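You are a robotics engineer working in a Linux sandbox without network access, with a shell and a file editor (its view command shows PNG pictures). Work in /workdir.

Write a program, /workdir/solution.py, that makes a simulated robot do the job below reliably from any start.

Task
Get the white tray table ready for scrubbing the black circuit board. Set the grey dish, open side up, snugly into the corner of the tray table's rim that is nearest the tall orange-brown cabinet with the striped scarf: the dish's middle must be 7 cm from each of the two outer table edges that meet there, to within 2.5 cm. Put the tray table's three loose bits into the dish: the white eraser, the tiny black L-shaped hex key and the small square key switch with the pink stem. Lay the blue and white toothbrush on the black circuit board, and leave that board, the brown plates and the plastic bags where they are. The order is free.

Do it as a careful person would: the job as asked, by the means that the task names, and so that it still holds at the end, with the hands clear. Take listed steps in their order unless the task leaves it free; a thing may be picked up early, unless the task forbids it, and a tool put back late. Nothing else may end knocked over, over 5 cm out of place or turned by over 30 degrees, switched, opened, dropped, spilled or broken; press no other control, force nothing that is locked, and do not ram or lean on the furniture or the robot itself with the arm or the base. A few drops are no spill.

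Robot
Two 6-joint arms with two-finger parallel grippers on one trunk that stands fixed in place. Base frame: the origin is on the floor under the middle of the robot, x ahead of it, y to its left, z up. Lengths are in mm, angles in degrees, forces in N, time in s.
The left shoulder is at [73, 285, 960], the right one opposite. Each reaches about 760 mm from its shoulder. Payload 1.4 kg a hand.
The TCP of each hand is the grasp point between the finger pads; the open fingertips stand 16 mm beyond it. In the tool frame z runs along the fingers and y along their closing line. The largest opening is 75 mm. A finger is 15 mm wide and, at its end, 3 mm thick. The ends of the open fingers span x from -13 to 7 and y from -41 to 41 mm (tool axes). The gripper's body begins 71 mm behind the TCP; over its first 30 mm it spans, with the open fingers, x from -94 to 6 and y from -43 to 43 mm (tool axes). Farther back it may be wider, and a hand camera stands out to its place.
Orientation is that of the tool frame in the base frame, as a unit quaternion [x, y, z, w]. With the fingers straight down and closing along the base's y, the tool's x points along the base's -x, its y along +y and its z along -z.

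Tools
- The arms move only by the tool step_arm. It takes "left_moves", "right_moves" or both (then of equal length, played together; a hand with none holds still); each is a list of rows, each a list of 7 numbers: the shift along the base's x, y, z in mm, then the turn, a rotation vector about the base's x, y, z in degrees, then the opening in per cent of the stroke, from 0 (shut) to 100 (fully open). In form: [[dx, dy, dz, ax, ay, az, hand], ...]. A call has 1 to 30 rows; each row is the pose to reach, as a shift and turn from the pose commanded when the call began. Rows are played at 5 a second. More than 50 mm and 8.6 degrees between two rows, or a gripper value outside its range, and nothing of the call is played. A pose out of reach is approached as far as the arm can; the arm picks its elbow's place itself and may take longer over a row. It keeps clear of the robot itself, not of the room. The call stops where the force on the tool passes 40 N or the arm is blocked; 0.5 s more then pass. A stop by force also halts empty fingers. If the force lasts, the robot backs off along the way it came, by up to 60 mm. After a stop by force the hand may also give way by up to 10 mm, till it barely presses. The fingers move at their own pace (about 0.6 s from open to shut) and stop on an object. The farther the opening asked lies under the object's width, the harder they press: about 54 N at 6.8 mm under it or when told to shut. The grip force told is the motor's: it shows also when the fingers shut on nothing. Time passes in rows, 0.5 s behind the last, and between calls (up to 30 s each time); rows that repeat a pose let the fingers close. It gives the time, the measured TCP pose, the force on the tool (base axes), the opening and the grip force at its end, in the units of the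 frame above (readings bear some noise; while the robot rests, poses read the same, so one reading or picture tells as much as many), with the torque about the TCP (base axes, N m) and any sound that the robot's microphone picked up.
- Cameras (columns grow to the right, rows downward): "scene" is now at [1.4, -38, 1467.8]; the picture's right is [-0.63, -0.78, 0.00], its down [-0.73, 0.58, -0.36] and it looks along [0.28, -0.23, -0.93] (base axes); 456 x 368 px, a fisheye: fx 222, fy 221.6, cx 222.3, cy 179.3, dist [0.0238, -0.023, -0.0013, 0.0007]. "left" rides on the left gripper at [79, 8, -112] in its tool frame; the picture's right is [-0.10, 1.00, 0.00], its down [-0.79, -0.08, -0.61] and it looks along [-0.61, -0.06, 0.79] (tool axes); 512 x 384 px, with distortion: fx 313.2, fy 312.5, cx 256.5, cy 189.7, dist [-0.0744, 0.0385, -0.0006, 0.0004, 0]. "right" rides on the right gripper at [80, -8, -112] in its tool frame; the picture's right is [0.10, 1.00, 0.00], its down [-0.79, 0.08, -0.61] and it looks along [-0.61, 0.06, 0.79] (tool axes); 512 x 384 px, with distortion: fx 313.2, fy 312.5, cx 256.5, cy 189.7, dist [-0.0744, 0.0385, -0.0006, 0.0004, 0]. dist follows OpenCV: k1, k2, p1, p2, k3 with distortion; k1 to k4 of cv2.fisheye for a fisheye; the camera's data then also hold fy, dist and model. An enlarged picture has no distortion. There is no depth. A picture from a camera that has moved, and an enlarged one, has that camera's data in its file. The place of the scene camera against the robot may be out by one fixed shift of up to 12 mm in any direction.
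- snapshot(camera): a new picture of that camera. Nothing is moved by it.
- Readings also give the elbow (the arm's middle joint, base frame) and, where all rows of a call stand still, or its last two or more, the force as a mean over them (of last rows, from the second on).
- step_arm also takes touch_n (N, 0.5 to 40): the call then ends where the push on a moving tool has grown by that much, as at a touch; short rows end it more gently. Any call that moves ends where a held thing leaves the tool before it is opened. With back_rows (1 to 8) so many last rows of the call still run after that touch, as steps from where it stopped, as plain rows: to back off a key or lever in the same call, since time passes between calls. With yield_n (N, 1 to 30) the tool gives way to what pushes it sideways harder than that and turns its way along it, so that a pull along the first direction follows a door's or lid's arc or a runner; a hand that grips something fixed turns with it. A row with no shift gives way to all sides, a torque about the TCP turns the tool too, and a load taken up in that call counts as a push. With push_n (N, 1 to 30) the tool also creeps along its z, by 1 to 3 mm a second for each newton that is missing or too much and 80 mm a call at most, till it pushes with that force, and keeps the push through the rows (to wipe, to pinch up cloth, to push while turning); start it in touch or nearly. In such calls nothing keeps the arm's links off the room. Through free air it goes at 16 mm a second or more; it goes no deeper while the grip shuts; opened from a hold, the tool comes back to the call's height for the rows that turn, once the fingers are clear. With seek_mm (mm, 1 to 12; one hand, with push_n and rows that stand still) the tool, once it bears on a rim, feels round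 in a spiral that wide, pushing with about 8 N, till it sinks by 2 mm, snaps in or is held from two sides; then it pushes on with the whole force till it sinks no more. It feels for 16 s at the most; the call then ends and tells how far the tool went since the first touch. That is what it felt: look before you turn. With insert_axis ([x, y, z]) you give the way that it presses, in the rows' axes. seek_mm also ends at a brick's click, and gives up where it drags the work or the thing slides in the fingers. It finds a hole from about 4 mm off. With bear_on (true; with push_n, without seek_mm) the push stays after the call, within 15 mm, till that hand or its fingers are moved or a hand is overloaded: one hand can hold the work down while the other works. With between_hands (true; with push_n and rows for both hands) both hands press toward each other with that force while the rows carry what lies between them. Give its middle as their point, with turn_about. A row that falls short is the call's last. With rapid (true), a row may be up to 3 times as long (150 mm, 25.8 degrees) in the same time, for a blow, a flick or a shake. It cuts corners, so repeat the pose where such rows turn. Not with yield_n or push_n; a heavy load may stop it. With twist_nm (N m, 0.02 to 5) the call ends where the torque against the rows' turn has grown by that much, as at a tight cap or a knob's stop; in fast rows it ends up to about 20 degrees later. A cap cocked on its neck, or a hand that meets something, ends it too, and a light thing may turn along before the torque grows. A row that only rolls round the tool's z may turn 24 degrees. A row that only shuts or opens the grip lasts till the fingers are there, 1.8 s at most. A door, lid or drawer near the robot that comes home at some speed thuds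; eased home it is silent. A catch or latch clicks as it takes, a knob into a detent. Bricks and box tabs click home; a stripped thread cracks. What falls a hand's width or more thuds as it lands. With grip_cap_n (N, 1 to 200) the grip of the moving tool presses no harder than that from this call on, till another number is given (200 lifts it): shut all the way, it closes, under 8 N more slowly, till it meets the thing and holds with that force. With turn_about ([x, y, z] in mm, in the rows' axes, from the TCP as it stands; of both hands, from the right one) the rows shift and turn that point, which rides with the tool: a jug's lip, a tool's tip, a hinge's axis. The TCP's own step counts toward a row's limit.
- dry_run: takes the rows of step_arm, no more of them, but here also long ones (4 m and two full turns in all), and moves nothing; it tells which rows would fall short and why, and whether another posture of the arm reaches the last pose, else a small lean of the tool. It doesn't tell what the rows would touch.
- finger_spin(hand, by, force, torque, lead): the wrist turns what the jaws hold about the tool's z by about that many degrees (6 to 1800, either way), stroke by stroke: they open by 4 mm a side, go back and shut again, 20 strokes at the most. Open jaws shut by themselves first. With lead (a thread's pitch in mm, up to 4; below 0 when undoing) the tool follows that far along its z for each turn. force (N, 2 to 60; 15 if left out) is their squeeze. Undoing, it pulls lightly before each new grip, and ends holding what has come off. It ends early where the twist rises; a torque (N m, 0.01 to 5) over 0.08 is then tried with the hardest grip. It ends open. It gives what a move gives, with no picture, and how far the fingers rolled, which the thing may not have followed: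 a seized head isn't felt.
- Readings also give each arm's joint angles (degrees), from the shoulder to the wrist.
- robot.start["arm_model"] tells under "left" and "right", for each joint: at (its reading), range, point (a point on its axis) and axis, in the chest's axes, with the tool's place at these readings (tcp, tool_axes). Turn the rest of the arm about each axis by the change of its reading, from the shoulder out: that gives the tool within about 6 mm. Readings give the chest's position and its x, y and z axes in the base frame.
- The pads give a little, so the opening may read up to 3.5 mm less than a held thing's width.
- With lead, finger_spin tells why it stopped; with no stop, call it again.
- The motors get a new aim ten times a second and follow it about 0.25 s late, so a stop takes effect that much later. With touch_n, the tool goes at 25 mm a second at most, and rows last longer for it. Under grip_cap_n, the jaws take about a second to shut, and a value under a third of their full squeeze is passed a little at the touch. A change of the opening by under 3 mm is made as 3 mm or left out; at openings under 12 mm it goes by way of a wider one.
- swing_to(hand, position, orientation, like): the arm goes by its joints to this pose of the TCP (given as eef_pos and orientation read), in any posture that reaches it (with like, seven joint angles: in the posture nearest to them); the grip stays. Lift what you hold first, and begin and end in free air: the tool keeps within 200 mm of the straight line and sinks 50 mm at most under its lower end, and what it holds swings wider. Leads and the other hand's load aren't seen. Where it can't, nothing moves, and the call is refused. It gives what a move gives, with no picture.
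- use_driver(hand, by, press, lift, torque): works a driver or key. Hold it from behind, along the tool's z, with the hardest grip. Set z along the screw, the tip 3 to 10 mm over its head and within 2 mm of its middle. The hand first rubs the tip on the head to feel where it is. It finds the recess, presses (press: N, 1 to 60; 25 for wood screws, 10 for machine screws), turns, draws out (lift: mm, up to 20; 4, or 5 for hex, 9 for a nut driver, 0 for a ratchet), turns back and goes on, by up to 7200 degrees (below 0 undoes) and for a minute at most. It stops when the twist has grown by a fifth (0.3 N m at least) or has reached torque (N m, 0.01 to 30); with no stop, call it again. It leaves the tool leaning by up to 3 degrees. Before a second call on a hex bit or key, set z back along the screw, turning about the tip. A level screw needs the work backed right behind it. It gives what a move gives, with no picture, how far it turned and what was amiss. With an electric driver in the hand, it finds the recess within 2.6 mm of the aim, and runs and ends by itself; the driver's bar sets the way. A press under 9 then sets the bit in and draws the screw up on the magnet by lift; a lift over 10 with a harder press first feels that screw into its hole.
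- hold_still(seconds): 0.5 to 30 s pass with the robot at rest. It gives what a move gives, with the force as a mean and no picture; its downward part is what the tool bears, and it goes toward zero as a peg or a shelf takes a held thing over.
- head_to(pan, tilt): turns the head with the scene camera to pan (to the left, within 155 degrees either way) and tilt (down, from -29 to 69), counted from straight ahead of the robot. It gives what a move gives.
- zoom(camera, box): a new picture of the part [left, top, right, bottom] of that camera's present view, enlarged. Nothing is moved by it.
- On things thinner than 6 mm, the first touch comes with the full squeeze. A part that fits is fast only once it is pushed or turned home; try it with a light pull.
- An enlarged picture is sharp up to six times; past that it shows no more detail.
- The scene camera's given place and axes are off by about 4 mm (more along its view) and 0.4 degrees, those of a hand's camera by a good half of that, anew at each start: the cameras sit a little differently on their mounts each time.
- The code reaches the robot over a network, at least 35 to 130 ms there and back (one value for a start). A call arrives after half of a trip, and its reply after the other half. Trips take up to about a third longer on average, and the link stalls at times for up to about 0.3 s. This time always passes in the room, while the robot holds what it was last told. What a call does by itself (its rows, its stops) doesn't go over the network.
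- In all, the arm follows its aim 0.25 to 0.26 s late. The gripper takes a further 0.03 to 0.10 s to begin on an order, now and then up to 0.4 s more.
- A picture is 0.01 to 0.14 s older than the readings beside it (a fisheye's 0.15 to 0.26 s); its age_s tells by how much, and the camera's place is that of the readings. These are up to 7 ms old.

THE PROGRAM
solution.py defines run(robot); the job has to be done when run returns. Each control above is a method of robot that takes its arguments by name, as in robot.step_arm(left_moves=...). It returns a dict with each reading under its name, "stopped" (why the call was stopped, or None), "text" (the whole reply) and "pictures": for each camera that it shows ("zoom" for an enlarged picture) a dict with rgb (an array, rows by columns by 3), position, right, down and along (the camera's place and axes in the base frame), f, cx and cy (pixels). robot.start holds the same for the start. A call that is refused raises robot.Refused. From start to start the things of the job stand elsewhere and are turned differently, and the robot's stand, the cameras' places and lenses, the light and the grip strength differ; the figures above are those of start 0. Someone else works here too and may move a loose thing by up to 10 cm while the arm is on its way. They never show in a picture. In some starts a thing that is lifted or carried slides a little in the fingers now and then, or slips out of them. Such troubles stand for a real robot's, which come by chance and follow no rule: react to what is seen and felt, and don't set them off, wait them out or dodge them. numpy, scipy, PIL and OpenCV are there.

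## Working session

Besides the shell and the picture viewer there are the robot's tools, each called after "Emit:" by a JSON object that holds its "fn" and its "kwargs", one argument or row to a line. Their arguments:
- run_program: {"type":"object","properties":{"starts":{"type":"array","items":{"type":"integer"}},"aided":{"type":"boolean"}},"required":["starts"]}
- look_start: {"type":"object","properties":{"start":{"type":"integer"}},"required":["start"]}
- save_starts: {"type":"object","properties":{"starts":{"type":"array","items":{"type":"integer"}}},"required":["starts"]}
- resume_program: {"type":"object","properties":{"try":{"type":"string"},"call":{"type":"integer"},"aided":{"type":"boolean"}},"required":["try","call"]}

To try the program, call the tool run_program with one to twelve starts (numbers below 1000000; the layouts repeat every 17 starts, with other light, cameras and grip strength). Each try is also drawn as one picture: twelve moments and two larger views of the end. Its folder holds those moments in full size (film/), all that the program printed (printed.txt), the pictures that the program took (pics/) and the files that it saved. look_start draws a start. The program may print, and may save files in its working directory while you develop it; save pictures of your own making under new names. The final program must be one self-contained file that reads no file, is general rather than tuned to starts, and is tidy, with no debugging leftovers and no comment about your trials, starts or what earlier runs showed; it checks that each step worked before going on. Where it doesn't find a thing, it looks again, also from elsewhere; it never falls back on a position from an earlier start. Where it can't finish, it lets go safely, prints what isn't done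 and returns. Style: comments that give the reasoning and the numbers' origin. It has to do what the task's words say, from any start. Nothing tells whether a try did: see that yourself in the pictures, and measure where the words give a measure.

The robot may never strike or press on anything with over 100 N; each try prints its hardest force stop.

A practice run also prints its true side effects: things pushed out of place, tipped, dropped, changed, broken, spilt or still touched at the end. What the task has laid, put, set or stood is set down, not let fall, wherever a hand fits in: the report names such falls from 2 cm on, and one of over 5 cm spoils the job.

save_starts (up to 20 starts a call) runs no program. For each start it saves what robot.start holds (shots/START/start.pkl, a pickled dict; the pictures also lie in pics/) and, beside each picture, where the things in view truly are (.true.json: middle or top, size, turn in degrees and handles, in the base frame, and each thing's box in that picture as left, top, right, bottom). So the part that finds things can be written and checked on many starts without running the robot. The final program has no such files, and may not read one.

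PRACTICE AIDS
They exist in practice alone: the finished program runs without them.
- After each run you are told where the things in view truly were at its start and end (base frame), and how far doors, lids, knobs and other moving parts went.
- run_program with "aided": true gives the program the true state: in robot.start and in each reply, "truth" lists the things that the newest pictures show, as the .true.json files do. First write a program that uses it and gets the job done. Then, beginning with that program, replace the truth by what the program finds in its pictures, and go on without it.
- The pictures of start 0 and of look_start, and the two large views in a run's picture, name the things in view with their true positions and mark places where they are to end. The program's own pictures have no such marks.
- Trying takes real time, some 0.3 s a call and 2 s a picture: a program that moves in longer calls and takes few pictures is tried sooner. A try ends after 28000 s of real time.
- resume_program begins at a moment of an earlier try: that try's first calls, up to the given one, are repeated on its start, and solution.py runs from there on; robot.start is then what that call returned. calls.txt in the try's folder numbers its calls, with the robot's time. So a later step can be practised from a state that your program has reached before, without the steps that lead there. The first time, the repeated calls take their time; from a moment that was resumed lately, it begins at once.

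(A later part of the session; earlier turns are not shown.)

```bash
cd /workdir; cat src/p3_head.py src/p4_calibration.py src/p5_arm.py
```

```text
# ----------------------------------------------------------------- the head's camera

def find_tray(picture):
    """The tray's pose in the base frame (origin in the middle of its top), or None."""
    level = frame(place=(0, 0, TRAY.top))
    camera = Camera(picture)
    view = TopView([camera.at(np.linalg.inv(level) @ camera.pose)], (0, -900), (1300, 700), 5)
    tray = TRAY.find(view, lambda places: np.zeros(len(places)))
    return tray and level @ flat([*tray.spot[:3], wrapped(tray.spot[3], 180)])


def find_cabinet(picture, tray, overview):
    """Roughly where the orange-brown cabinet stands, in the tray's frame, or None. Its colour
    is judged against the tray's white in the overview."""
    top = lattice(range(-240, 240, 10), range(-180, 180, 10), [0])
    white = np.percentile(overview.sample(apply(tray, top))[0], 70, axis=0)
    # A tall cabinet cuts a level 200 mm above the tray; each place on that level is looked up.
    places = lattice(np.arange(-1200, 1200, 10), np.arange(-1200, 1200, 10), [200])
    colours, shown = Camera(picture).sample(apply(tray, places))
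    red, green, blue = np.log((colours + 3) / white).T
    # Its red is over twice its green; the desk's light wood comes to a third more at most.
    orange = shown & (red - green > 0.6) & (green - blue > 0.2) & (red > -1.5)
    return np.median(places[orange, :2], 0) if orange.sum() > 60 else None


def fit_to_edges(cameras):
    """Correct the pose that the cameras share by the tray's outline. None if it doesn't fit."""
    given = pose = cameras[0].pose
    # The tilt is given to about 0.3 degrees; the rest also carries the rough search's error.
    trust = np.diag(np.array([50, 50, 50, 0.3, 0.3, 5]) ** -2.0)
    for reach in (22, 8, 4, 3):
        points, normals = TRAY.edges(pose[:3, 3])
        offsets = np.arange(-reach, reach + 0.01, 0.25)
        slopes, misses = [], []
        for camera in cameras:
            colours, shown = camera.at(pose).sample(points[:, None] + normals[:, None] * offsets[:, None])
            inner, outer = colours[:, :-6, 2], colours[:, 6:, 2]
            fall = (inner - outer) / np.sqrt(inner + outer + 20)
            misses.append(-offsets[3:-3][fall.argmax(1)][shown.all(1)])
            slopes.append(np.c_[normals, np.radians(np.cross(points - pose[:3, 3], normals))][shown.all(1)])
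        slopes, misses, change = np.vstack(slopes), np.hstack(misses), np.zeros(6)
        for narrowing in 2.0 ** np.arange(8):  # points that disagree count less and less
            weight = 0.1 / (1 + ((misses - slopes @ change) / max(0.6, reach / narrowing)) ** 2)
            change = np.linalg.solve(slopes.T @ (slopes * weight[:, None]) + trust,
                                     slopes.T @ (weight * misses) - trust @ difference(pose, given))
        pose = nudged(pose, change)
    if (np.abs(misses - slopes @ change) < 1).sum() < 0.6 * len(points):
        return None
    return [camera.at(pose) for camera in cameras]


class Survey:
    """What the head sees on the tray while both arms are out of the way."""

    def __init__(self, cameras, expected, bags=None):
        self.view = TopView(cameras, -TRAY.half, TRAY.half, 0.6)
        self.places = self.view.ground[..., :2]
        self.rim = (np.abs(self.places) > TRAY.half - TRAY.rim_width).any(-1)
        self.board = self._board()
        self.bags = np.zeros_like(self.rim) if bags is None else bags
        self.things = {}
        for name in FORMS:
            self.search(name, self.view, expected.get(name))
            if name == BRUSH and bags is None:  # with the two large things known, the rest are bags
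                self.bags = self._bags()
        toppled = SWITCH not in self.things and ToppledSwitch().find(self.view, self._open_ground)
        if toppled:
            self.things[SWITCH] = toppled

    def search(self, name, view, expected):
        """Look for a thing all over a view, and with more care where it is expected."""
        found = [form.find(view, lambda places: self.support(name, places), near)
                 for form in FORMS[name] for near in ([None] if expected is None else [None, expected])]
        if any(found):
            self.things[name] = max(filter(None, found), key=lambda thing: thing.match)

    def _board(self):
        """The largest black patch, with its pads and a brush that lies on it filled in."""
        step = self.view.step
        black = ((self.view.layer("light", 1) < -1.3) & ~self.rim).astype(np.uint8)
        black = cv2.morphologyEx(black, cv2.MORPH_OPEN, disc(2.5 / step))
        black = cv2.morphologyEx(black, cv2.MORPH_CLOSE, disc(11 / step))
        count, labels, stats, _ = cv2.connectedComponentsWithStats(black)
        areas = stats[1:, cv2.CC_STAT_AREA] * step ** 2
        if count < 2 or areas.max() < 6000:  # half of the board's area, in square millimetres
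            return np.zeros_like(self.rim)
        return labels == 1 + areas.argmax()

    def _bags(self):
        """The bags' contents: patches of red or deep grey that are far larger than any bit."""
        step = self.view.step
        marks = (self.view.layer("light", 1) < -0.7) | (self.view.layer("pink", 1) > 0.3)
        marks &= ~self.covered(14) & ~self.grown(self.board, 10) & ~self.grown(self.rim, 8)
        marks = cv2.morphologyEx(marks.astype(np.uint8), cv2.MORPH_CLOSE, disc(6 / step))
        bags = np.zeros_like(marks)
        for outline in cv2.findContours(marks, cv2.RETR_EXTERNAL, cv2.CHAIN_APPROX_SIMPLE)[0]:
            if cv2.contourArea(outline) * step ** 2 > 1200:
                cv2.fillConvexPoly(bags, cv2.convexHull(outline), 1)
        return self.grown(bags > 0, 6)

    def _open_ground(self, places):
        """The support for a plain black lump: none where it might be the edge of something else."""
        crowded = self.read(self.grown(self.board, 14), places, BOARD_TOP) > 0.5
        for thing in self.things.values():
            crowded |= np.abs(thing.beyond(places)) < 5
        return np.where(crowded, np.nan, self.support(SWITCH, places))

    def grown(self, mask, millimetres):
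        return cv2.distanceTransform((~mask).astype(np.uint8), cv2.DIST_L2, 5) * self.view.step <= millimetres

    def covered(self, margin):
        """Where the loose things are, with a margin."""
        mask = np.zeros_like(self.rim)
        for thing in self.things.values():
            mask |= thing.beyond(self.places) < margin
        return mask

    def read(self, image, places, height):
        """A map's values at places, where what it shows has that height."""
        points = np.concatenate([places[..., :2], np.full_like(places[..., :1], height)], -1)
        return lookup(image.astype(np.float32), self.view.pixels(points))

    def support(self, name, places):
        """The height at which the named thing would rest at each place; NaN where it can't be."""
        heights = np.where(self.read(self.board, places, BOARD_TOP) > 0.5, BOARD_TOP, 0.0)
        heights[(np.abs(places) > TRAY.half - TRAY.rim_width).any(1)] = np.nan
        heights[self.read(self.bags, places, BOARD_TOP) > 0.5] = np.nan  # one holds a spare switch
        for other, thing in self.things.items():
            if other != name:
                heights[thing.beyond(places) < 0] = Dish.floor if other == DISH else np.nan
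        return heights

# ----------------------------------------------------------------- where the hand truly is

def hand_camera(picture, mount, opening):
    """A picture of the right hand's camera, less its own fingers and the gripper's body."""
    camera = Camera(picture)
    camera.free[288:] = 0
    # A finger's corners in the tool's frame, with 2 mm to spare; y counts from its pad.
    finger = np.r_[lattice((-9, 7), (-2, 5), [18]), lattice((-30, 7), (-2, 12), [-12]),
                   lattice((-55, 7), (-2, 30), [-58])] + [0, opening / 2, 0]
    for side in (1, -1):
        pixels = camera.at(mount).project(finger * [1, side, 1])
        cv2.fillConvexPoly(camera.free, cv2.convexHull(pixels.round().astype(np.int32)), 0)
    return camera


def mount_error(cameras, mount):
    """How far the camera sits from its given place on the hand, told by the open fingertips."""
    # The fingers are the only thing that is dark in all the pictures.
    greys = [camera.rgb.mean(2) for camera in cameras]
    grey = blurred(np.max([grey / np.percentile(grey, 80) for grey in greys], 0), 0.7)
    camera, slopes, misses = cameras[0].at(mount), [], []
    for tip in ([4.7, 39.4, 15], [4.7, -39.4, 15]):  # their corners on the camera's side
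        pixel = camera.project(tip)
        left, top = np.round(pixel).astype(int) - 25
        patch = grey[top:top + 60, left:left + 50]
        dark = patch < np.percentile(patch, [5, 70]).mean()
        _, labels, stats, _ = cv2.connectedComponentsWithStats(dark.astype(np.uint8))
        rows, columns = np.nonzero(labels == 1 + stats[1:, cv2.CC_STAT_AREA].argmax())
        end = rows < rows.min() + 4
        misses.extend([left + columns[end].mean(), top + rows[end].mean()] - pixel)
        slopes.extend((camera.project(tip - np.eye(3)) - pixel).T)
    slopes, misses = np.array(slopes), np.array(misses)
    # Pixels are good to 0.5, the given place to 2.5 mm. A fit that leaves over 3 pixels is false.
    shift = np.linalg.solve(slopes.T @ slopes + np.eye(3) * (0.5 / 2.5) ** 2, slopes.T @ misses)
    return shift if np.abs(misses - slopes @ shift).max() < 3 and np.linalg.norm(shift) < 10 else np.zeros(3)


class Landmarks:
    """The fixed pattern on the tray as the head saw it, to tell where the hand's camera is."""

    def __init__(self, survey):
        view, every = survey.view, (slice(None, None, 2),) * 2
        heights = BOARD_TOP * survey.grown(survey.board, 8) + 4.0 * survey.bags
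        heights = blurred(heights.astype(np.float32), 3)[every][..., None]
        self.points = view.ground[every] + (view.eye - view.ground[every]) * heights / view.eye[2]
        self.step = 2 * view.step
        self.light = view.layer("light", 0.5)[every]
        # Loose things may be moved, and the rim and the bags look different from every side.
        self.fixed = ~(survey.covered(14) | survey.grown(survey.rim, 6))[every]
        self.weight = np.where(survey.grown(survey.bags, 10), 0.15, 1.0)[every]

    def _compare(self, camera, fine, coarse, stride=1):
        """Both pictures' detail between two sizes, and where it may be compared."""
        points = self.points[::stride, ::stride]
        colours, shown = camera.sample(points)
        steep = np.linalg.norm(points - camera.eye, axis=-1) < 3 * camera.eye[2]
        both = (shown & steep & self.fixed[::stride, ::stride]).astype(np.float32)
        size = self.step * stride
        seen, known = (blurred(image, fine / size, both) - blurred(image, coarse / size, both)
                       for image in (np.log(colours + 8).mean(2), self.light[::stride, ::stride]))
        return seen, known, cv2.erode(both, np.ones((3, 3))) > 0

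    @staticmethod
    def _likeness(seen, known, both):
        seen, known = seen[both], known[both]
        return seen @ known / np.sqrt((seen @ seen) * (known @ known) + 1e-6) if both.sum() > 200 else 0.0

    def locate(self, camera, doubt):
        """The change of the camera's pose that fits best and its covariance, given that of the
        present pose (doubt); None where the pictures don't agree."""
        spread = np.sqrt(np.diag(doubt)[3:] + np.diag(doubt)[:3].mean() / 16)  # 4 mm look like a degree
        steps = np.minimum(spread.round(), 4)
        turns = lattice([0], [0], [0], *(2 * np.arange(-n, n + 1) for n in steps))
        change = max(turns, key=lambda trial: self._likeness(
            *self._compare(camera.at(nudged(camera.pose, trial)), 3, 12, 4)))
        trust = np.linalg.inv(doubt)
        for fine, coarse, stride in [(4, 12, 2)] * 5 + [(2, 6, 1)] * 4 + [(1.2, 3.5, 1)] * 5:
            moved = camera.at(nudged(camera.pose, change))
            seen, known, both = self._compare(moved, fine, coarse, stride)
            if both.sum() < 200:
                return None
            seen *= np.linalg.norm(known[both]) / (np.linalg.norm(seen[both]) + 1e-6)
            # Gauss-Newton: how the brightness at each point changes with the camera's pose.
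            slope = np.stack(np.gradient((seen + known) / 2, self.step * stride), -1)[both]
            rays = self.points[::stride, ::stride][both] - moved.eye
            slope = np.c_[slope, -(slope * rays[:, :2]).sum(1) / rays[:, 2]]
            slope = np.c_[slope, np.radians(np.cross(rays, slope))]
            miss = (seen - known)[both]
            weight = 20 * stride ** 2 * self.weight[::stride, ::stride][both] / (1 + (miss / 0.08) ** 2)
            weight *= (150 / np.linalg.norm(rays, axis=1)) ** 2  # far points are blurred
            knowledge = slope.T @ (slope * weight[:, None])
            change = change + np.linalg.solve(knowledge + trust, slope.T @ (weight * miss) - trust @ change)
        likeness = self._likeness(seen, known, both)
        note("likeness", likeness, change)
        return (change, np.linalg.inv(knowledge + trust)) if likeness > 0.5 else None


class Calibration:
    """How the right hand's true pose differs from its reading: a Kalman filter on an offset of
    each joint, a shift and a turn of the whole arm, and a shift within the hand."""

    def __init__(self, model, chest):
        self.model, self.chest = model, chest
        self.errors = np.zeros(15)
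        self.doubt = np.diag(np.r_[[1.5, 2, 2, 4, 2, 2], [15] * 3, [0.7] * 3, [3] * 3] ** 2.0)

    def effects(self, angles, pose):
        """What each of the errors does to a pose that rides on the hand (6 x 15). The first six
        columns are the arm's Jacobian."""
        link, place, columns = self.chest, pose[:3, 3], []
        for axis, point, rest, angle in zip(self.model["axis"], self.model["point"], self.model["at"], angles):
            if np.any(axis):  # one of the seven listed joints is a dummy
                line = link[:3, :3] @ axis
                columns.append(np.r_[np.radians(np.cross(line, place - apply(link, point))), line])
                spin = turn(np.multiply(axis, angle - rest))
                link = link @ frame(spin, point - spin @ point)
        columns += [np.r_[axis, 0, 0, 0] for axis in np.eye(3)]
        columns += [np.r_[np.radians(np.cross(axis, place)), axis] for axis in np.eye(3)]
        columns += [np.r_[axis, 0, 0, 0] for axis in link[:3, :3].T]
        return np.array(columns).T

    def corrected(self, angles, pose):
        return nudged(pose, self.effects(angles, pose) @ self.errors)

    def learn(self, angles, tool, mount, camera, landmarks):
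        """Take in one picture, made with the tool at that reading. Tells whether it fitted."""
        effects = self.effects(angles, tool @ mount)
        # Play in the joints leaves about 1 mm and 0.3 degrees that no offset explains.
        doubt = effects @ self.doubt @ effects.T + np.diag([1, 1, 1, 0.3, 0.3, 0.3]) ** 2
        fit = landmarks.locate(camera.at(self.corrected(angles, tool) @ mount), doubt)
        if fit is not None:
            gain = self.doubt @ effects.T @ np.linalg.inv(doubt)
            self.errors = self.errors + gain @ fit[0]
            self.doubt = self.doubt - gain @ (doubt - fit[1]) @ gain.T
        return fit is not None

# ----------------------------------------------------------------- the arm

DOWN = turn([0, 180, 0])  # fingers straight down, closing along y, the camera on the -x side
TIP = 16  # from the TCP to the fingertips
STROKE = 75
# By how many degrees each joint trails its command while it turns, shoulder first: the
# difference of command and reading in free air.
FRICTION = np.array([0.17, 0.72, 0.3, 0.2, 0.25, 0.3])


class Setback(Exception):
    """A step went wrong; the job goes on from a new look at the tray."""


def tips_at(place, yaw=0.0, lean=0.0):
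    """The tool's pose with its fingertips at a place. Lean tips the wrist toward the camera."""
    rotation = turn([0, 0, yaw]) @ turn([0, -lean, 0]) @ DOWN
    return frame(rotation, np.asarray(place, float) - TIP * rotation[:, 2])


def tips_of(pose):
    return apply(pose, [0, 0, TIP])


def yaw_of(pose):
    return np.degrees(np.arctan2(-pose[0, 1], pose[1, 1]))


def at_height(pose, height):
    """The pose shifted up or down till its fingertips are that high."""
    return frame(place=(0, 0, height - tips_of(pose)[2])) @ pose


def reading(reply, side="right"):
    return frame(Rotation.from_quat(reply[side + "_orientation"]).as_matrix(), reply[side + "_eef_pos"])


def length_of(change):
    """How long a move is, in millimetres. A degree counts as 5, much as in the limits of a row."""
    return max(np.linalg.norm(change[:3]), 5 * np.linalg.norm(change[3:]))


def rows(change, opening, speed, first=np.zeros(6)):
    """A straight move for step_arm at up to 150 mm/s, with a first change that is made as fast
    as the rows' limits then allow. The last row is repeated, so that the arm comes to rest."""
    ramp = int(np.clip(np.ceil(length_of(first) / 12), 1, 29))
    count = int(np.clip(np.ceil(5 * length_of(change) / speed), ramp, 29))
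    return [[*(first * min(k / ramp, 1) + change * min(k / count, 1)), 100 * opening / STROKE]
            for k in range(1, count + 2)]


class Hand:
    """The right hand, moved in the tray's frame by where it truly is."""

    def __init__(self, robot, tray, reply):
        self.robot, self.reply, self.from_base = robot, reply, np.linalg.inv(tray)
        start = robot.start
        model = start["arm_model"]["right"]
        chest = frame(np.transpose(start["chest axes"]), start["chest position"])
        self.calibration = Calibration(model, self.from_base @ chest)
        self.given_mount = np.linalg.inv(reading(start)) @ Camera(start["pictures"]["right"]).pose
        self.mount = self.given_mount
        self.shoulder = apply(self.from_base @ chest, [*model["point"][0][:2], 0])
        self.wrist = apply(np.linalg.inv(reading(start)) @ chest, model["point"][4])  # in the tool's frame
        self.aim = self.from_base @ PARKED["right"]  # the commanded pose
        self.opening = STROKE  # the commanded one

    @property
    def angles(self):
        return self.reply["right_joint angles"]

    @property
    def read(self):
        return self.from_base @ reading(self.reply)

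    @property
    def pose(self):
        return self.calibration.corrected(self.angles, self.read)

    @property
    def height(self):
        return tips_of(self.pose)[2]

    @property
    def holds(self):
        """Empty fingers shut to 0; the thinnest thing, the hex key, reads over 2 mm."""
        return self.opening == 0 and self.reply["right_opening"] > 0.9

    def reaches(self, wrists, yaws):
        """Whether the arm gets its wrist to these points with the tool at these yaws."""
        x, y, z = (wrists - self.shoulder).T
        # Upper arm and forearm come to 516 mm and begin 20 mm out; the last joint turns 118 degrees.
        stretch = np.hypot(np.hypot(x, y) - 20, z)
        return (stretch < 488) & (np.abs(wrapped(np.degrees(np.arctan2(y, x)) - yaws)) < 100)

    def snapshot(self):
        """A picture, and the tool's reading at the moment that it was taken."""
        picture = self.robot.snapshot(camera="right")["pictures"]["right"]
        camera = hand_camera(picture, self.mount, self.reply["right_opening"])
        return camera, self.from_base @ camera.pose @ np.linalg.inv(self.given_mount)

    def look(self, place, radius):
        """What its camera shows round a place."""
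        camera, tool = self.snapshot()
        camera = camera.at(self.calibration.corrected(self.angles, tool) @ self.mount)
        return TopView([camera], place[:2] - radius, place[:2] + radius, 0.5)

    def _play(self, change, speed, first=np.zeros(6)):
        def in_base(shift):
            return (np.reshape(shift, (2, 3)) @ self.from_base[:3, :3]).ravel()

        self.reply = self.robot.step_arm(right_moves=rows(in_base(change), self.opening, speed, in_base(first)))
        self.aim = self.read if self.reply["stopped"] else nudged(self.aim, change + first)
        note("at", tips_of(self.pose), change[:3], np.array(self.reply["right_ft_force"]), self.reply["right_opening"])
        if self.reply["stopped"]:
            raise Setback(self.reply["stopped"])

    def shift(self, change, speed, press=False):
        """Move by that much. A joint only starts once its command leads it by its friction, so
        that lead is given first; else the tool would stray by 10 mm where joints turn back.
        To press, a greater lead is kept, and so the push grows from step to step."""
        jacobian = self.calibration.effects(self.angles, self.read)[:, :6]
        lead, turns = np.linalg.solve(jacobian, np.c_[difference(self.aim, self.read), change]).T
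        way = np.sign(turns) * (np.abs(turns) > 0.05)
        wanted = np.where(way != 0, way * np.maximum(FRICTION, way * lead * press), lead)
        self._play(np.asarray(change, float), speed, jacobian @ (wanted - lead))

    def let_go(self, opening):
        """Open the fingers. First they stop pressing, or they would drag what is under them."""
        try:
            self._play(difference(self.read, self.aim), 50)
            self.shift([0, 0, 1.5, 0, 0, 0], 10)
        finally:
            self.grip(opening)

    def move(self, goal, speed=100, within=2.0, tries=3):
        """Go straight to a pose, and on by what is left till it is within so many millimetres."""
        for _ in range(tries):
            left = difference(goal, self.pose)
            if max(np.linalg.norm(left[:3]), 1.5 * np.linalg.norm(left[3:])) < within:
                break
            self.shift(left, speed)

    def rise(self, height):
        if self.height < height:
            self.move(at_height(self.pose, height), 50, within=4)

    def touch_down(self, goal):
        """Feel the way down to a goal at which something bears the hand or its load, and tell
        how far above the goal that was. Steps of 3 mm at 8 mm/s leave a push of 2 to 4 N."""
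        floor, stuck = tips_of(goal)[2], 0
        while self.height > floor - 10:
            before = self.height
            change = difference(at_height(goal, before - 3), self.pose)
            self.shift(change * ([0, 0, 1, 0, 0, 0] if stuck else [0.7, 0.7, 1, 0.5, 0.5, 0.5]), 10, press=True)
            stuck = stuck + 1 if before - self.height < 0.9 else 0
            # Friction may hold the arm for a step, too; a stop that comes early must last.
            if stuck >= (1 if self.height < floor + 2 else 2 if self.height < floor + 5 else 3):
                return self.height - floor
        raise Setback("nothing is felt under the hand")

    def grip(self, opening):
        """Open or shut the fingers, and tell the opening that they come to."""
        self.opening = opening
        self._play(np.zeros(6), 1)
        return self.reply["right_opening"]
```

```bash
cd /workdir; cat src/p6_plan.py src/p7_job.py; cat src/dev.py src/x3.py
```

```text
# ----------------------------------------------------------------- planning

HOVER = 50  # of the fingertips, for a look at a thing and for moves with an empty hand
CARRY = 31  # clears the tallest thing, the dish, by 13 mm, and keeps a slip harmless

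# The tool's pose in the thing's frame as the fingers come down, their opening then, the width
# that they are to shut on, and the spot that the thing goes to.
Plan = namedtuple("Plan", "hold opening width goal")


def finger(pad):
    """Points on the end of the finger whose pad is at that y of the tool: a wedge, 12 by 3 mm at its tip."""
    points = [[x, y, TIP - up] for up in (0, 7, 14, 21)
              for x in np.linspace(-7 - 0.65 * up, 5, 4) for y in (0, 3 + 0.14 * up)]
    return np.array(points) * [1, np.sign(pad), 1] + [0, pad, 0]


class Room:
    """How far points are from whatever rises above a floor, the named things left out."""

    def __init__(self, survey, without, floor):
        self.low = np.r_[-TRAY.half - 30, floor]
        xs, ys = (np.arange(low, -low, 2) for low in self.low[:2])
        places = lattice(xs, ys).reshape(len(xs), len(ys), 2)
        heights = np.where((np.abs(places) > TRAY.half - TRAY.rim_width).any(-1), TRAY.rim_height, 0.0)
        # The plates stand out 4 mm round the board; the bags' contents are about as high.
        heights[survey.read(survey.grown(survey.board, 4) | survey.bags, places, BOARD_TOP) > 0.5] = BOARD_TOP
        for name, thing in survey.things.items():
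            if name not in without:
                beyond = thing.beyond(places)
                solid = (beyond < 0.5) & ((beyond > -Dish.wall - 0.5) | (name != DISH))
                heights[solid] = np.maximum(heights[solid], thing.spot[2] + thing.height)
        free = (floor + np.arange(0, 32, 2) > heights[..., None]) | (heights[..., None] <= floor + 1)
        self.field = ndimage.distance_transform_edt(free, sampling=2) - 1

    def around(self, points):
        """The least room at a set of points, or at each of several sets."""
        cells = np.moveaxis((points - self.low) / 2, -1, 0)
        return ndimage.map_coordinates(self.field, cells, order=1, mode="nearest").min(-1)


def best_gap(room, pose, pad):
    """How far to open one finger beyond a face at y = pad, and its room to both sides then."""
    best = (3.0, -1.0)
    for gap in (3, 4, 5, 6.5, 8, 10):
        ease = min(gap, room.around(apply(pose, finger(pad + np.sign(pad) * gap))))
        if ease < best[1]:
            break
        best = (gap, ease)
    return best


def staleness(tried, tips, yaws):
    """What a hand's place and yaw lose for being like the poses of attempts that came to nothing."""
    return sum(3 * np.exp(-np.sum((tips - tips_of(pose))[..., :2] ** 2, -1) / 15 ** 2)
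               * np.cos(np.radians(yaws - yaw_of(pose))) ** 2 for pose in tried)


def ways_to_grasp(hand, thing, room, tried):
    """All grasps in reach as (worth, plan without a goal), the best first. Worth is in
    millimetres of room for the fingers; beyond 7, more room is of no use."""
    ways = []
    for grip in thing.grips:
        # A lean lengthens the reach; the fingertips then touch with a corner, 5 mm from their middle.
        for flip, lean in lattice((0, 180), (0, 8, 16, 24, 32, 40)):
            place = apply(thing.pose, grip.place) + [0, 0, 5 * np.sin(np.radians(lean))]
            pose = tips_at(place, thing.spot[3] + grip.angle + flip, lean)
            if hand.reaches(apply(at_height(pose, CARRY), hand.wrist), yaw_of(pose)):
                (left, ease), (right, other) = (best_gap(room, pose, side * grip.width / 2) for side in (1, -1))
                hold = np.linalg.inv(thing.pose) @ pose @ frame(place=(0, (left - right) / 2, 0))
                if min(ease, other) > 0.5:
                    worth = min(ease, other, 7) - grip.cost - lean / 16 - abs(yaw_of(pose)) / 100
                    worth -= staleness(tried, place, yaw_of(pose))
                    ways.append((worth, Plan(hold, grip.width + left + right, grip.width, None)))
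    return sorted(ways, key=lambda way: -way[0])


def make_plan(hand, survey, thing, goals, tried):
    """The best way to bring a thing to one of the goals, or None. Goals are spots; a fifth
    column says what each is worth."""
    goal_room = Room(survey, [thing.name], goals[0, 2])
    if thing.name in BITS:  # apart from each other and from the dish's sides, where it is pinched
        outline = sides(thing.length, thing.width, 0, 0, 5)[0]
        ease = goal_room.around(placed(goals[:, :4], outline))
        goals = np.c_[goals[:, :4], goals[:, 4] + np.minimum(ease, 13) / 2][ease > 2]
    spots, values = goals[:, :4], goals[:, 4]
    best, best_worth = None, -np.inf
    for worth, plan in ways_to_grasp(hand, thing, Room(survey, [thing.name], thing.spot[2]), tried):
        if not len(spots) or worth + values.max() + 6 < best_worth:
            break
        fingers = apply(plan.hold, np.r_[finger(release(plan) / 2), finger(-release(plan) / 2)])
        ease = goal_room.around(placed(spots, fingers))
        yaws = wrapped(spots[:, 3] + yaw_of(plan.hold))
        swing = np.abs(yaws - yaw_of(thing.pose @ plan.hold))
        tips, wrists = np.swapaxes(placed(spots, apply(plan.hold, [[0, 0, TIP], hand.wrist]) + [0, 0, CARRY]), 0, 1)
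        total = worth + values + np.minimum(ease, 6) - swing / 40 - staleness(tried, tips, yaws)
        total[~hand.reaches(wrists, yaws) | (ease < 1) | (swing > 150)] = -np.inf
        if total.max() > best_worth:
            best, best_worth = plan._replace(goal=spots[total.argmax()]), total.max()
    return best


def release(plan):
    """The opening for letting go."""
    return plan.width + 12


def goals_in_dish(dish):
    """Spots on the dish's bottom. Those toward its sides leave more room for the next bit."""
    local = lattice(np.arange(-40, 41, 5), np.arange(-30, 31, 5), [Dish.floor], np.arange(0, 360, 15))
    return np.c_[apply(dish.pose, local[:, :3]), local[:, 3] + dish.spot[3], np.hypot(*local[:, :2].T) / 15]


def bearing(survey, spots):
    """How far inside the board's edge each of 9 points along a brush at the spots would lie."""
    inside = cv2.distanceTransform(survey.board.astype(np.uint8), cv2.DIST_L2, 5) * survey.view.step
    return survey.read(inside, placed(spots, lattice(np.linspace(-72, 72, 9), [0], [0])), BOARD_TOP)


def goals_on_board(survey):
    """Spots along the board, worth the more the better it bears the brush."""
    (x, y), size, angle = cv2.minAreaRect(survey.places[survey.board].astype(np.float32))
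    board = flat([x, y, 0, angle if size[0] > size[1] else angle + 90])
    local = lattice(np.arange(-24, 25, 4), np.arange(-32, 33, 4), [BOARD_TOP], (0, 180))
    spots = np.c_[apply(board, local[:, :3]), local[:, 3] + yaw_of(board)]
    inside = bearing(survey, spots)
    return np.c_[spots, inside.clip(0, 20).mean(1)][inside[:, 2:-2].min(1) > 10]


def way_is_clear(survey, goal):
    """Whether the dish can go straight to a goal without being lifted over anything."""
    spot = survey.things[DISH].spot
    way = np.r_[goal[:3] - spot[:3], wrapped(goal[3] - spot[3], Dish.period)]
    # Its outline is drawn in, since it may touch the rim; what lies in the dish goes along.
    outline = sides(Dish.length - 16, Dish.width - 16, 0, 0, 5)[0]
    inside = [name for name, thing in survey.things.items() if survey.things[DISH].beyond(thing.spot) < 0]
    return Room(survey, inside, 0).around(placed(spot + np.linspace(0, way, 30), outline)).min() > 0


def goals_in_corner(corner):
    """The dish against both rims, long side either way: 74.5 and 64.5 mm from the outer edges."""
    goals = []
    for yaw in (0, 90, 180, 270):
        size = np.array([Dish.length, Dish.width])[::-1 if yaw % 180 else 1]
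        goals.append([*(corner * (TRAY.half - TRAY.rim_width - size / 2)), 0, yaw, 0])
    return np.array(goals)

# ----------------------------------------------------------------- the job

# Each hand drawn back in front of its shoulder, where it hides nothing of the tray from the head.
PARKED = {"left": frame(DOWN, (280, 260, 960)), "right": frame(DOWN, (280, -335, 1000))}
HEAD_VIEWS = ((0, 55), (-30, 55), (30, 55), (-80, 45), (80, 45))  # pan and tilt
ATTEMPTS = 8  # for each thing
# The dish goes last: a bit may lie in the corner, and setting bits down shifts it a little.
ORDER = (*BITS, BRUSH, DISH)


class Job:
    def __init__(self, robot):
        self.robot = robot
        self.parked = self.overview = self.gaze = self.tray = self.corner = self.hand = self.survey = None
        self.calibrated = False
        self.expected = {}  # where each thing was last seen or set down
        self.tried = {name: [] for name in ORDER}  # the hand's poses at both ends of each attempt

    # --- looking

    def prepare(self):
        """Get ready for the work; after a setback, go on with what is still missing."""
        self.parked = self.parked or self.withdraw()
        if self.hand is None:
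            self.find_corner()
            self.hand = Hand(self.robot, self.tray, self.parked)
        if not self.calibrated:
            self.look()
            self.calibrate()

    def withdraw(self):
        """Draw both arms back from wherever they start."""
        moves = {side + "_moves": rows(difference(pose, reading(self.robot.start, side)), STROKE, 120)
                 for side, pose in PARKED.items()}
        count = max(map(len, moves.values()))
        return self.robot.step_arm(**{key: path + path[-1:] * (count - len(path)) for key, path in moves.items()})

    def find_corner(self):
        """Turn the head till it has seen the tray and the cabinet, and leave it facing the tray."""
        for pan, tilt in HEAD_VIEWS:
            self.robot.head_to(pan=pan, tilt=tilt)
            picture = self.robot.snapshot(camera="scene")["pictures"]["scene"]
            if self.tray is None:
                self.tray, self.overview, self.gaze = find_tray(picture), Camera(picture), (pan, tilt)
            cabinet = None if self.tray is None else find_cabinet(picture, self.tray, self.overview)
            if cabinet is not None:
                self.corner = np.sign(cabinet)
                if self.gaze != (pan, tilt):
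                    self.robot.head_to(pan=self.gaze[0], tilt=self.gaze[1])
                return
        raise Setback("the tray table or the cabinet is not to be seen")

    def look(self):
        """Park the hand and survey the tray, in four enlarged quarters of about 0.6 mm a pixel."""
        self.park()
        for _ in range(3):
            cameras = []
            for x, y in lattice((-1, 1), (-1, 1)):
                quarter = lattice((-10, TRAY.half[0] + 30), (-10, TRAY.half[1] + 25), (0, 15)) * [x, y, 1]
                pixels = self.overview.project(apply(self.tray, quarter))
                box = np.r_[np.floor(pixels.min(0)), np.ceil(pixels.max(0))].tolist()
                camera = Camera(self.robot.zoom(camera="scene", box=box)["pictures"]["zoom"])
                cameras.append(camera.at(np.linalg.inv(self.tray) @ camera.pose))
            cameras = fit_to_edges(cameras)
            if cameras:
                self.survey = Survey(cameras, self.expected, self.survey and self.survey.bags)
                note("survey", *[f"{n} {t.spot} {t.match:.2f};" for n, t in self.survey.things.items()], survey=True)
                return
        raise Setback("the tray's edges don't show clearly")

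    def search(self):
        """Look with the hand's camera for what the head doesn't see, as behind a side of the dish."""
        hand, things = self.hand, self.survey.things
        # The camera looks down from 80 mm behind the fingers, here from the near and the right side.
        views = [tips_at([x, y, 70], yaw) for x, y, yaw in lattice(range(-180, 121, 75), range(-140, 141, 70), (0, 80))]
        views = [pose for pose in views if hand.reaches(apply(pose, hand.wrist), yaw_of(pose))]
        for name in FORMS:
            last = self.expected.get(name, np.zeros(4))
            views.sort(key=lambda pose: np.linalg.norm(tips_of(pose)[:2] - last[:2]) - yaw_of(pose) / 2)
            for pose in views[:16]:
                if name in things:
                    break
                hand.move(pose, 150, tries=1)
                self.survey.search(name, hand.look(tips_of(pose), 100), self.expected.get(name))
                note("search", name, tips_of(pose), yaw_of(pose), name in things and (things[name].spot, things[name].match))
        self.expected.update({name: thing.spot for name, thing in things.items()})

    def calibrate(self):
        """Show the hand's camera the board from several postures that span those of the work."""
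        hand = self.hand
        if not self.survey.board.any():
            raise Setback("the circuit board is not to be seen")
        board = np.r_[self.survey.places[self.survey.board].mean(0), 0]
        landmarks, shots = Landmarks(self.survey), []
        # Fingertips from the board's middle, yaw and lean; the first, high view takes in the most.
        for x, y, z, yaw, lean in ((-100, -140, 140, 0, 0), (-40, -110, 90, -50, 0), (30, -60, 70, 10, 20),
                                   (-30, -150, 70, 75, 0), (-110, -90, 60, 20, 10)):
            hand.move(tips_at(board + [x, y, z], yaw, lean), 150, tries=1)
            shots.append((hand.angles, *hand.snapshot()))
        shift = mount_error([camera for _, camera, _ in shots], hand.given_mount)
        hand.mount = frame(place=shift) @ hand.given_mount
        fitted = [hand.calibration.learn(angles, tool, hand.mount, camera, landmarks) for angles, camera, tool in shots]
        if sum(fitted) < 3:
            raise Setback("the hand's camera doesn't agree with the head's")
        self.calibrated = True

    def see_again(self, thing):
        """The thing as the hand's camera shows it, if it still lies where the head saw it."""
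        view = self.hand.look(thing.spot, thing.length + 45)
        seen = thing.find(view, lambda places: np.full(len(places), thing.spot[2]), thing.spot, thing.length / 4 + 12)
        note("again", thing.name, seen and seen.spot - thing.spot, seen and seen.match)
        if seen:
            seen.spot[3] = thing.spot[3] + wrapped(seen.spot[3] - thing.spot[3], thing.period)
        # The two cameras agree to about 3 mm.
        if not seen or np.linalg.norm(seen.spot[:2] - thing.spot[:2]) > 9 or abs(seen.spot[3] - thing.spot[3]) > 25:
            raise Setback("it is not where it was")
        return seen

    # --- what is wanted

    def is_done(self, name):
        things = self.survey.things if self.survey else {}
        if name not in things:
            return False
        spot = things[name].spot
        if name == BRUSH:
            return bearing(self.survey, spot)[0, 2:-2].min() > 5
        if name == DISH:
            goals = goals_in_corner(self.corner)
            return ((np.abs(goals[:, :2] - spot[:2]).max(1) < 5) & (np.abs(wrapped(goals[:, 3] - spot[3])) < 4)).any()
        return DISH in things and things[DISH].beyond(spot) < -5

    def plan(self, name):
        things = self.survey.things
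        if name not in things or (name in BITS and DISH not in things) or not self.survey.board.any():
            return None
        if name == DISH:
            goals = np.array([goal for goal in goals_in_corner(self.corner) if way_is_clear(self.survey, goal)])
        else:
            goals = goals_on_board(self.survey) if name == BRUSH else goals_in_dish(things[DISH])
        return make_plan(self.hand, self.survey, things[name], goals, self.tried[name]) if len(goals) else None

    # --- moving things

    def park(self):
        hand = self.hand
        hand.rise(HOVER)
        hand.opening = STROKE
        if np.abs(difference(hand.from_base @ PARKED["right"], hand.read)).max() > 20:
            hand.shift(difference(hand.from_base @ PARKED["right"], hand.read), 150)

    def pick(self, thing, plan):
        """Grasp a thing, and return the tool's pose in its frame."""
        hand = self.hand
        hand.move(at_height(thing.pose @ plan.hold, HOVER), 150, within=5, tries=2)
        thing = self.see_again(thing)
        grasp = thing.pose @ plan.hold
        hand.opening = plan.opening
        hand.move(at_height(grasp, max(thing.spot[2] + thing.height, Dish.height * (thing.spot[2] > 0)) + 7), 60, within=1.5)
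        if hand.touch_down(grasp) > 6:
            raise Setback("a finger came down on something")
        width = hand.grip(0)
        note("shut", width, plan.width)
        # The pads give by up to 3.5 mm, and a thing may lie on another side than it seemed to.
        if not hand.holds or not plan.width / 3 < width < plan.width + 5:
            hand.let_go(plan.opening)
            raise Setback(f"the fingers shut to {width:.0f} mm")
        # The fingers bring the thing to their middle, but leave it where it lies along their width.
        hold = plan.hold.copy()
        along = hold[:3, :3] @ [0, 1, 0]
        left = (np.linalg.inv(thing.pose) @ hand.pose)[:3, 3] - hold[:3, 3]
        hold[:2, 3] += (left - along * (left @ along))[:2]
        return hold

    def carry(self, goal, height):
        """Lift, and go level to above the goal in short legs, so that the height stays right."""
        hand = self.hand
        hand.rise(height)
        goal = at_height(goal, height)
        left = difference(goal, hand.pose)
        legs = int(np.ceil(max(np.linalg.norm(left[:3]) / 60, np.linalg.norm(left[3:]) / 35)))
        for leg in range(legs - 1, 0, -1):
            hand.move(nudged(goal, -left * leg / legs), 80, tries=1)
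        hand.move(goal, 80)
        if not hand.holds:
            raise Setback("the hand is empty")

    def transfer(self, thing, plan):
        hand, name = self.hand, thing.name
        note("plan", name, tips_of(thing.pose @ plan.hold), yaw_of(thing.pose @ plan.hold), np.degrees(np.arccos(min(1, -plan.hold[2, 2]))), plan.opening, plan.goal)
        hold = self.pick(thing, plan)
        origin, goal = hand.pose, flat(plan.goal) @ hold
        height = Dish.floor + 8 if name == DISH else CARRY
        try:
            if name == DISH:  # it comes down short of the rim, and slides home
                goal = frame(place=(*(-6 * self.corner), 0)) @ goal
            self.carry(goal, height)
            if hand.touch_down(goal) > 7:
                raise Setback("it came down on something")
            if name == DISH:
                hand.shift(np.r_[12 * self.corner, 0, 0, 0, 0], 10)
                for bit in filter(self.is_done, BITS):  # they have come along
                    self.expected[bit] = apply(flat(plan.goal) @ np.linalg.inv(thing.pose), self.expected[bit][:3])
            self.expected[name] = plan.goal
        except Setback:
            self.expected[name] = np.r_[tips_of(hand.pose), 0]
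            hand.grip(0)
            if hand.holds:  # the place that it came from is known to be free
                self.carry(origin, height)
                hand.touch_down(origin)
                self.expected[name] = thing.spot
            raise
        finally:
            hand.let_go(release(plan))

    def work(self):
        """Look, move the first thing that isn't right, and look again, till all is done."""
        while True:
            self.look()
            self.search()
            for name in ORDER:
                plan = not self.is_done(name) and len(self.tried[name]) < 2 * ATTEMPTS and self.plan(name)
                if plan:
                    break
            else:
                return
            thing = self.survey.things[name]
            self.tried[name] += [thing.pose @ plan.hold, flat(plan.goal) @ plan.hold]
            try:
                self.transfer(thing, plan)
            except Setback as setback:
                print(f"Setback with the {name}: {setback}.")


def run(robot):
    job = Job(robot)
    for _ in range(3):  # the hand is empty whenever trouble gets this far
        try:
            job.prepare()
            job.work()
            job.park()
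            break
        except (Setback, robot.Refused) as trouble:
            print(f"Interrupted: {trouble}.")
    left = [name for name in ORDER if not job.is_done(name)]
    print(f"Not seen in its place: {', '.join(left)}." if left else "All is in its place.")

# ---- development only
import pickle as _pickle
class _Recorder:
    def __init__(s, robot):
        s._r = robot; s.start = robot.start; s.Refused = robot.Refused; s.log = [('start', {}, robot.start)]
    def __getattr__(s, name):
        f = getattr(s._r, name)
        def call(**kw):
            r = f(**kw); s.log.append((name, kw, r)); return r
        return call
NOTES = []
def note(*a, **k):
    NOTES.append((len(_REC.log), a, k))
_inner_run = run
def run(robot):
    global _REC
    _REC = _Recorder(robot)
    np.set_printoptions(precision=1, suppress=True, linewidth=200)
    try:
        _inner_run(_REC)
    finally:
        _pickle.dump((_REC.log, NOTES), open('log.pkl', 'wb'))

# fault injection: let the held thing go somewhere along a carry
_rng = None
_shift, _carry = Hand.shift, Job.carry
def _faulty_carry(self, goal, height):
    global _rng
    hand = self.hand
    if _rng is None: _rng = np.random.default_rng(int(abs(hand.robot.start["right_eef_pos"][0]) * 10)); self.drops = 0
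    if self.drops < 6 and _rng.random() < 0.55:
        self.drops += 1
        hand.rise(height); left = difference(at_height(goal, height), hand.pose); size = np.linalg.norm(left[:3])
        share = max(0, 1 - _rng.uniform(0, 60) / size) if _rng.random() < 0.7 else _rng.uniform(0, 1)
        _carry(self, nudged(hand.pose, left * share), height)
        note("INJECT", tips_of(hand.pose)); hand.grip(hand.reply["right_opening"] + 9); hand.grip(0)
        if not hand.holds: raise Setback("injected slip")
    _carry(self, goal, height)
Job.carry = _faulty_carry
```

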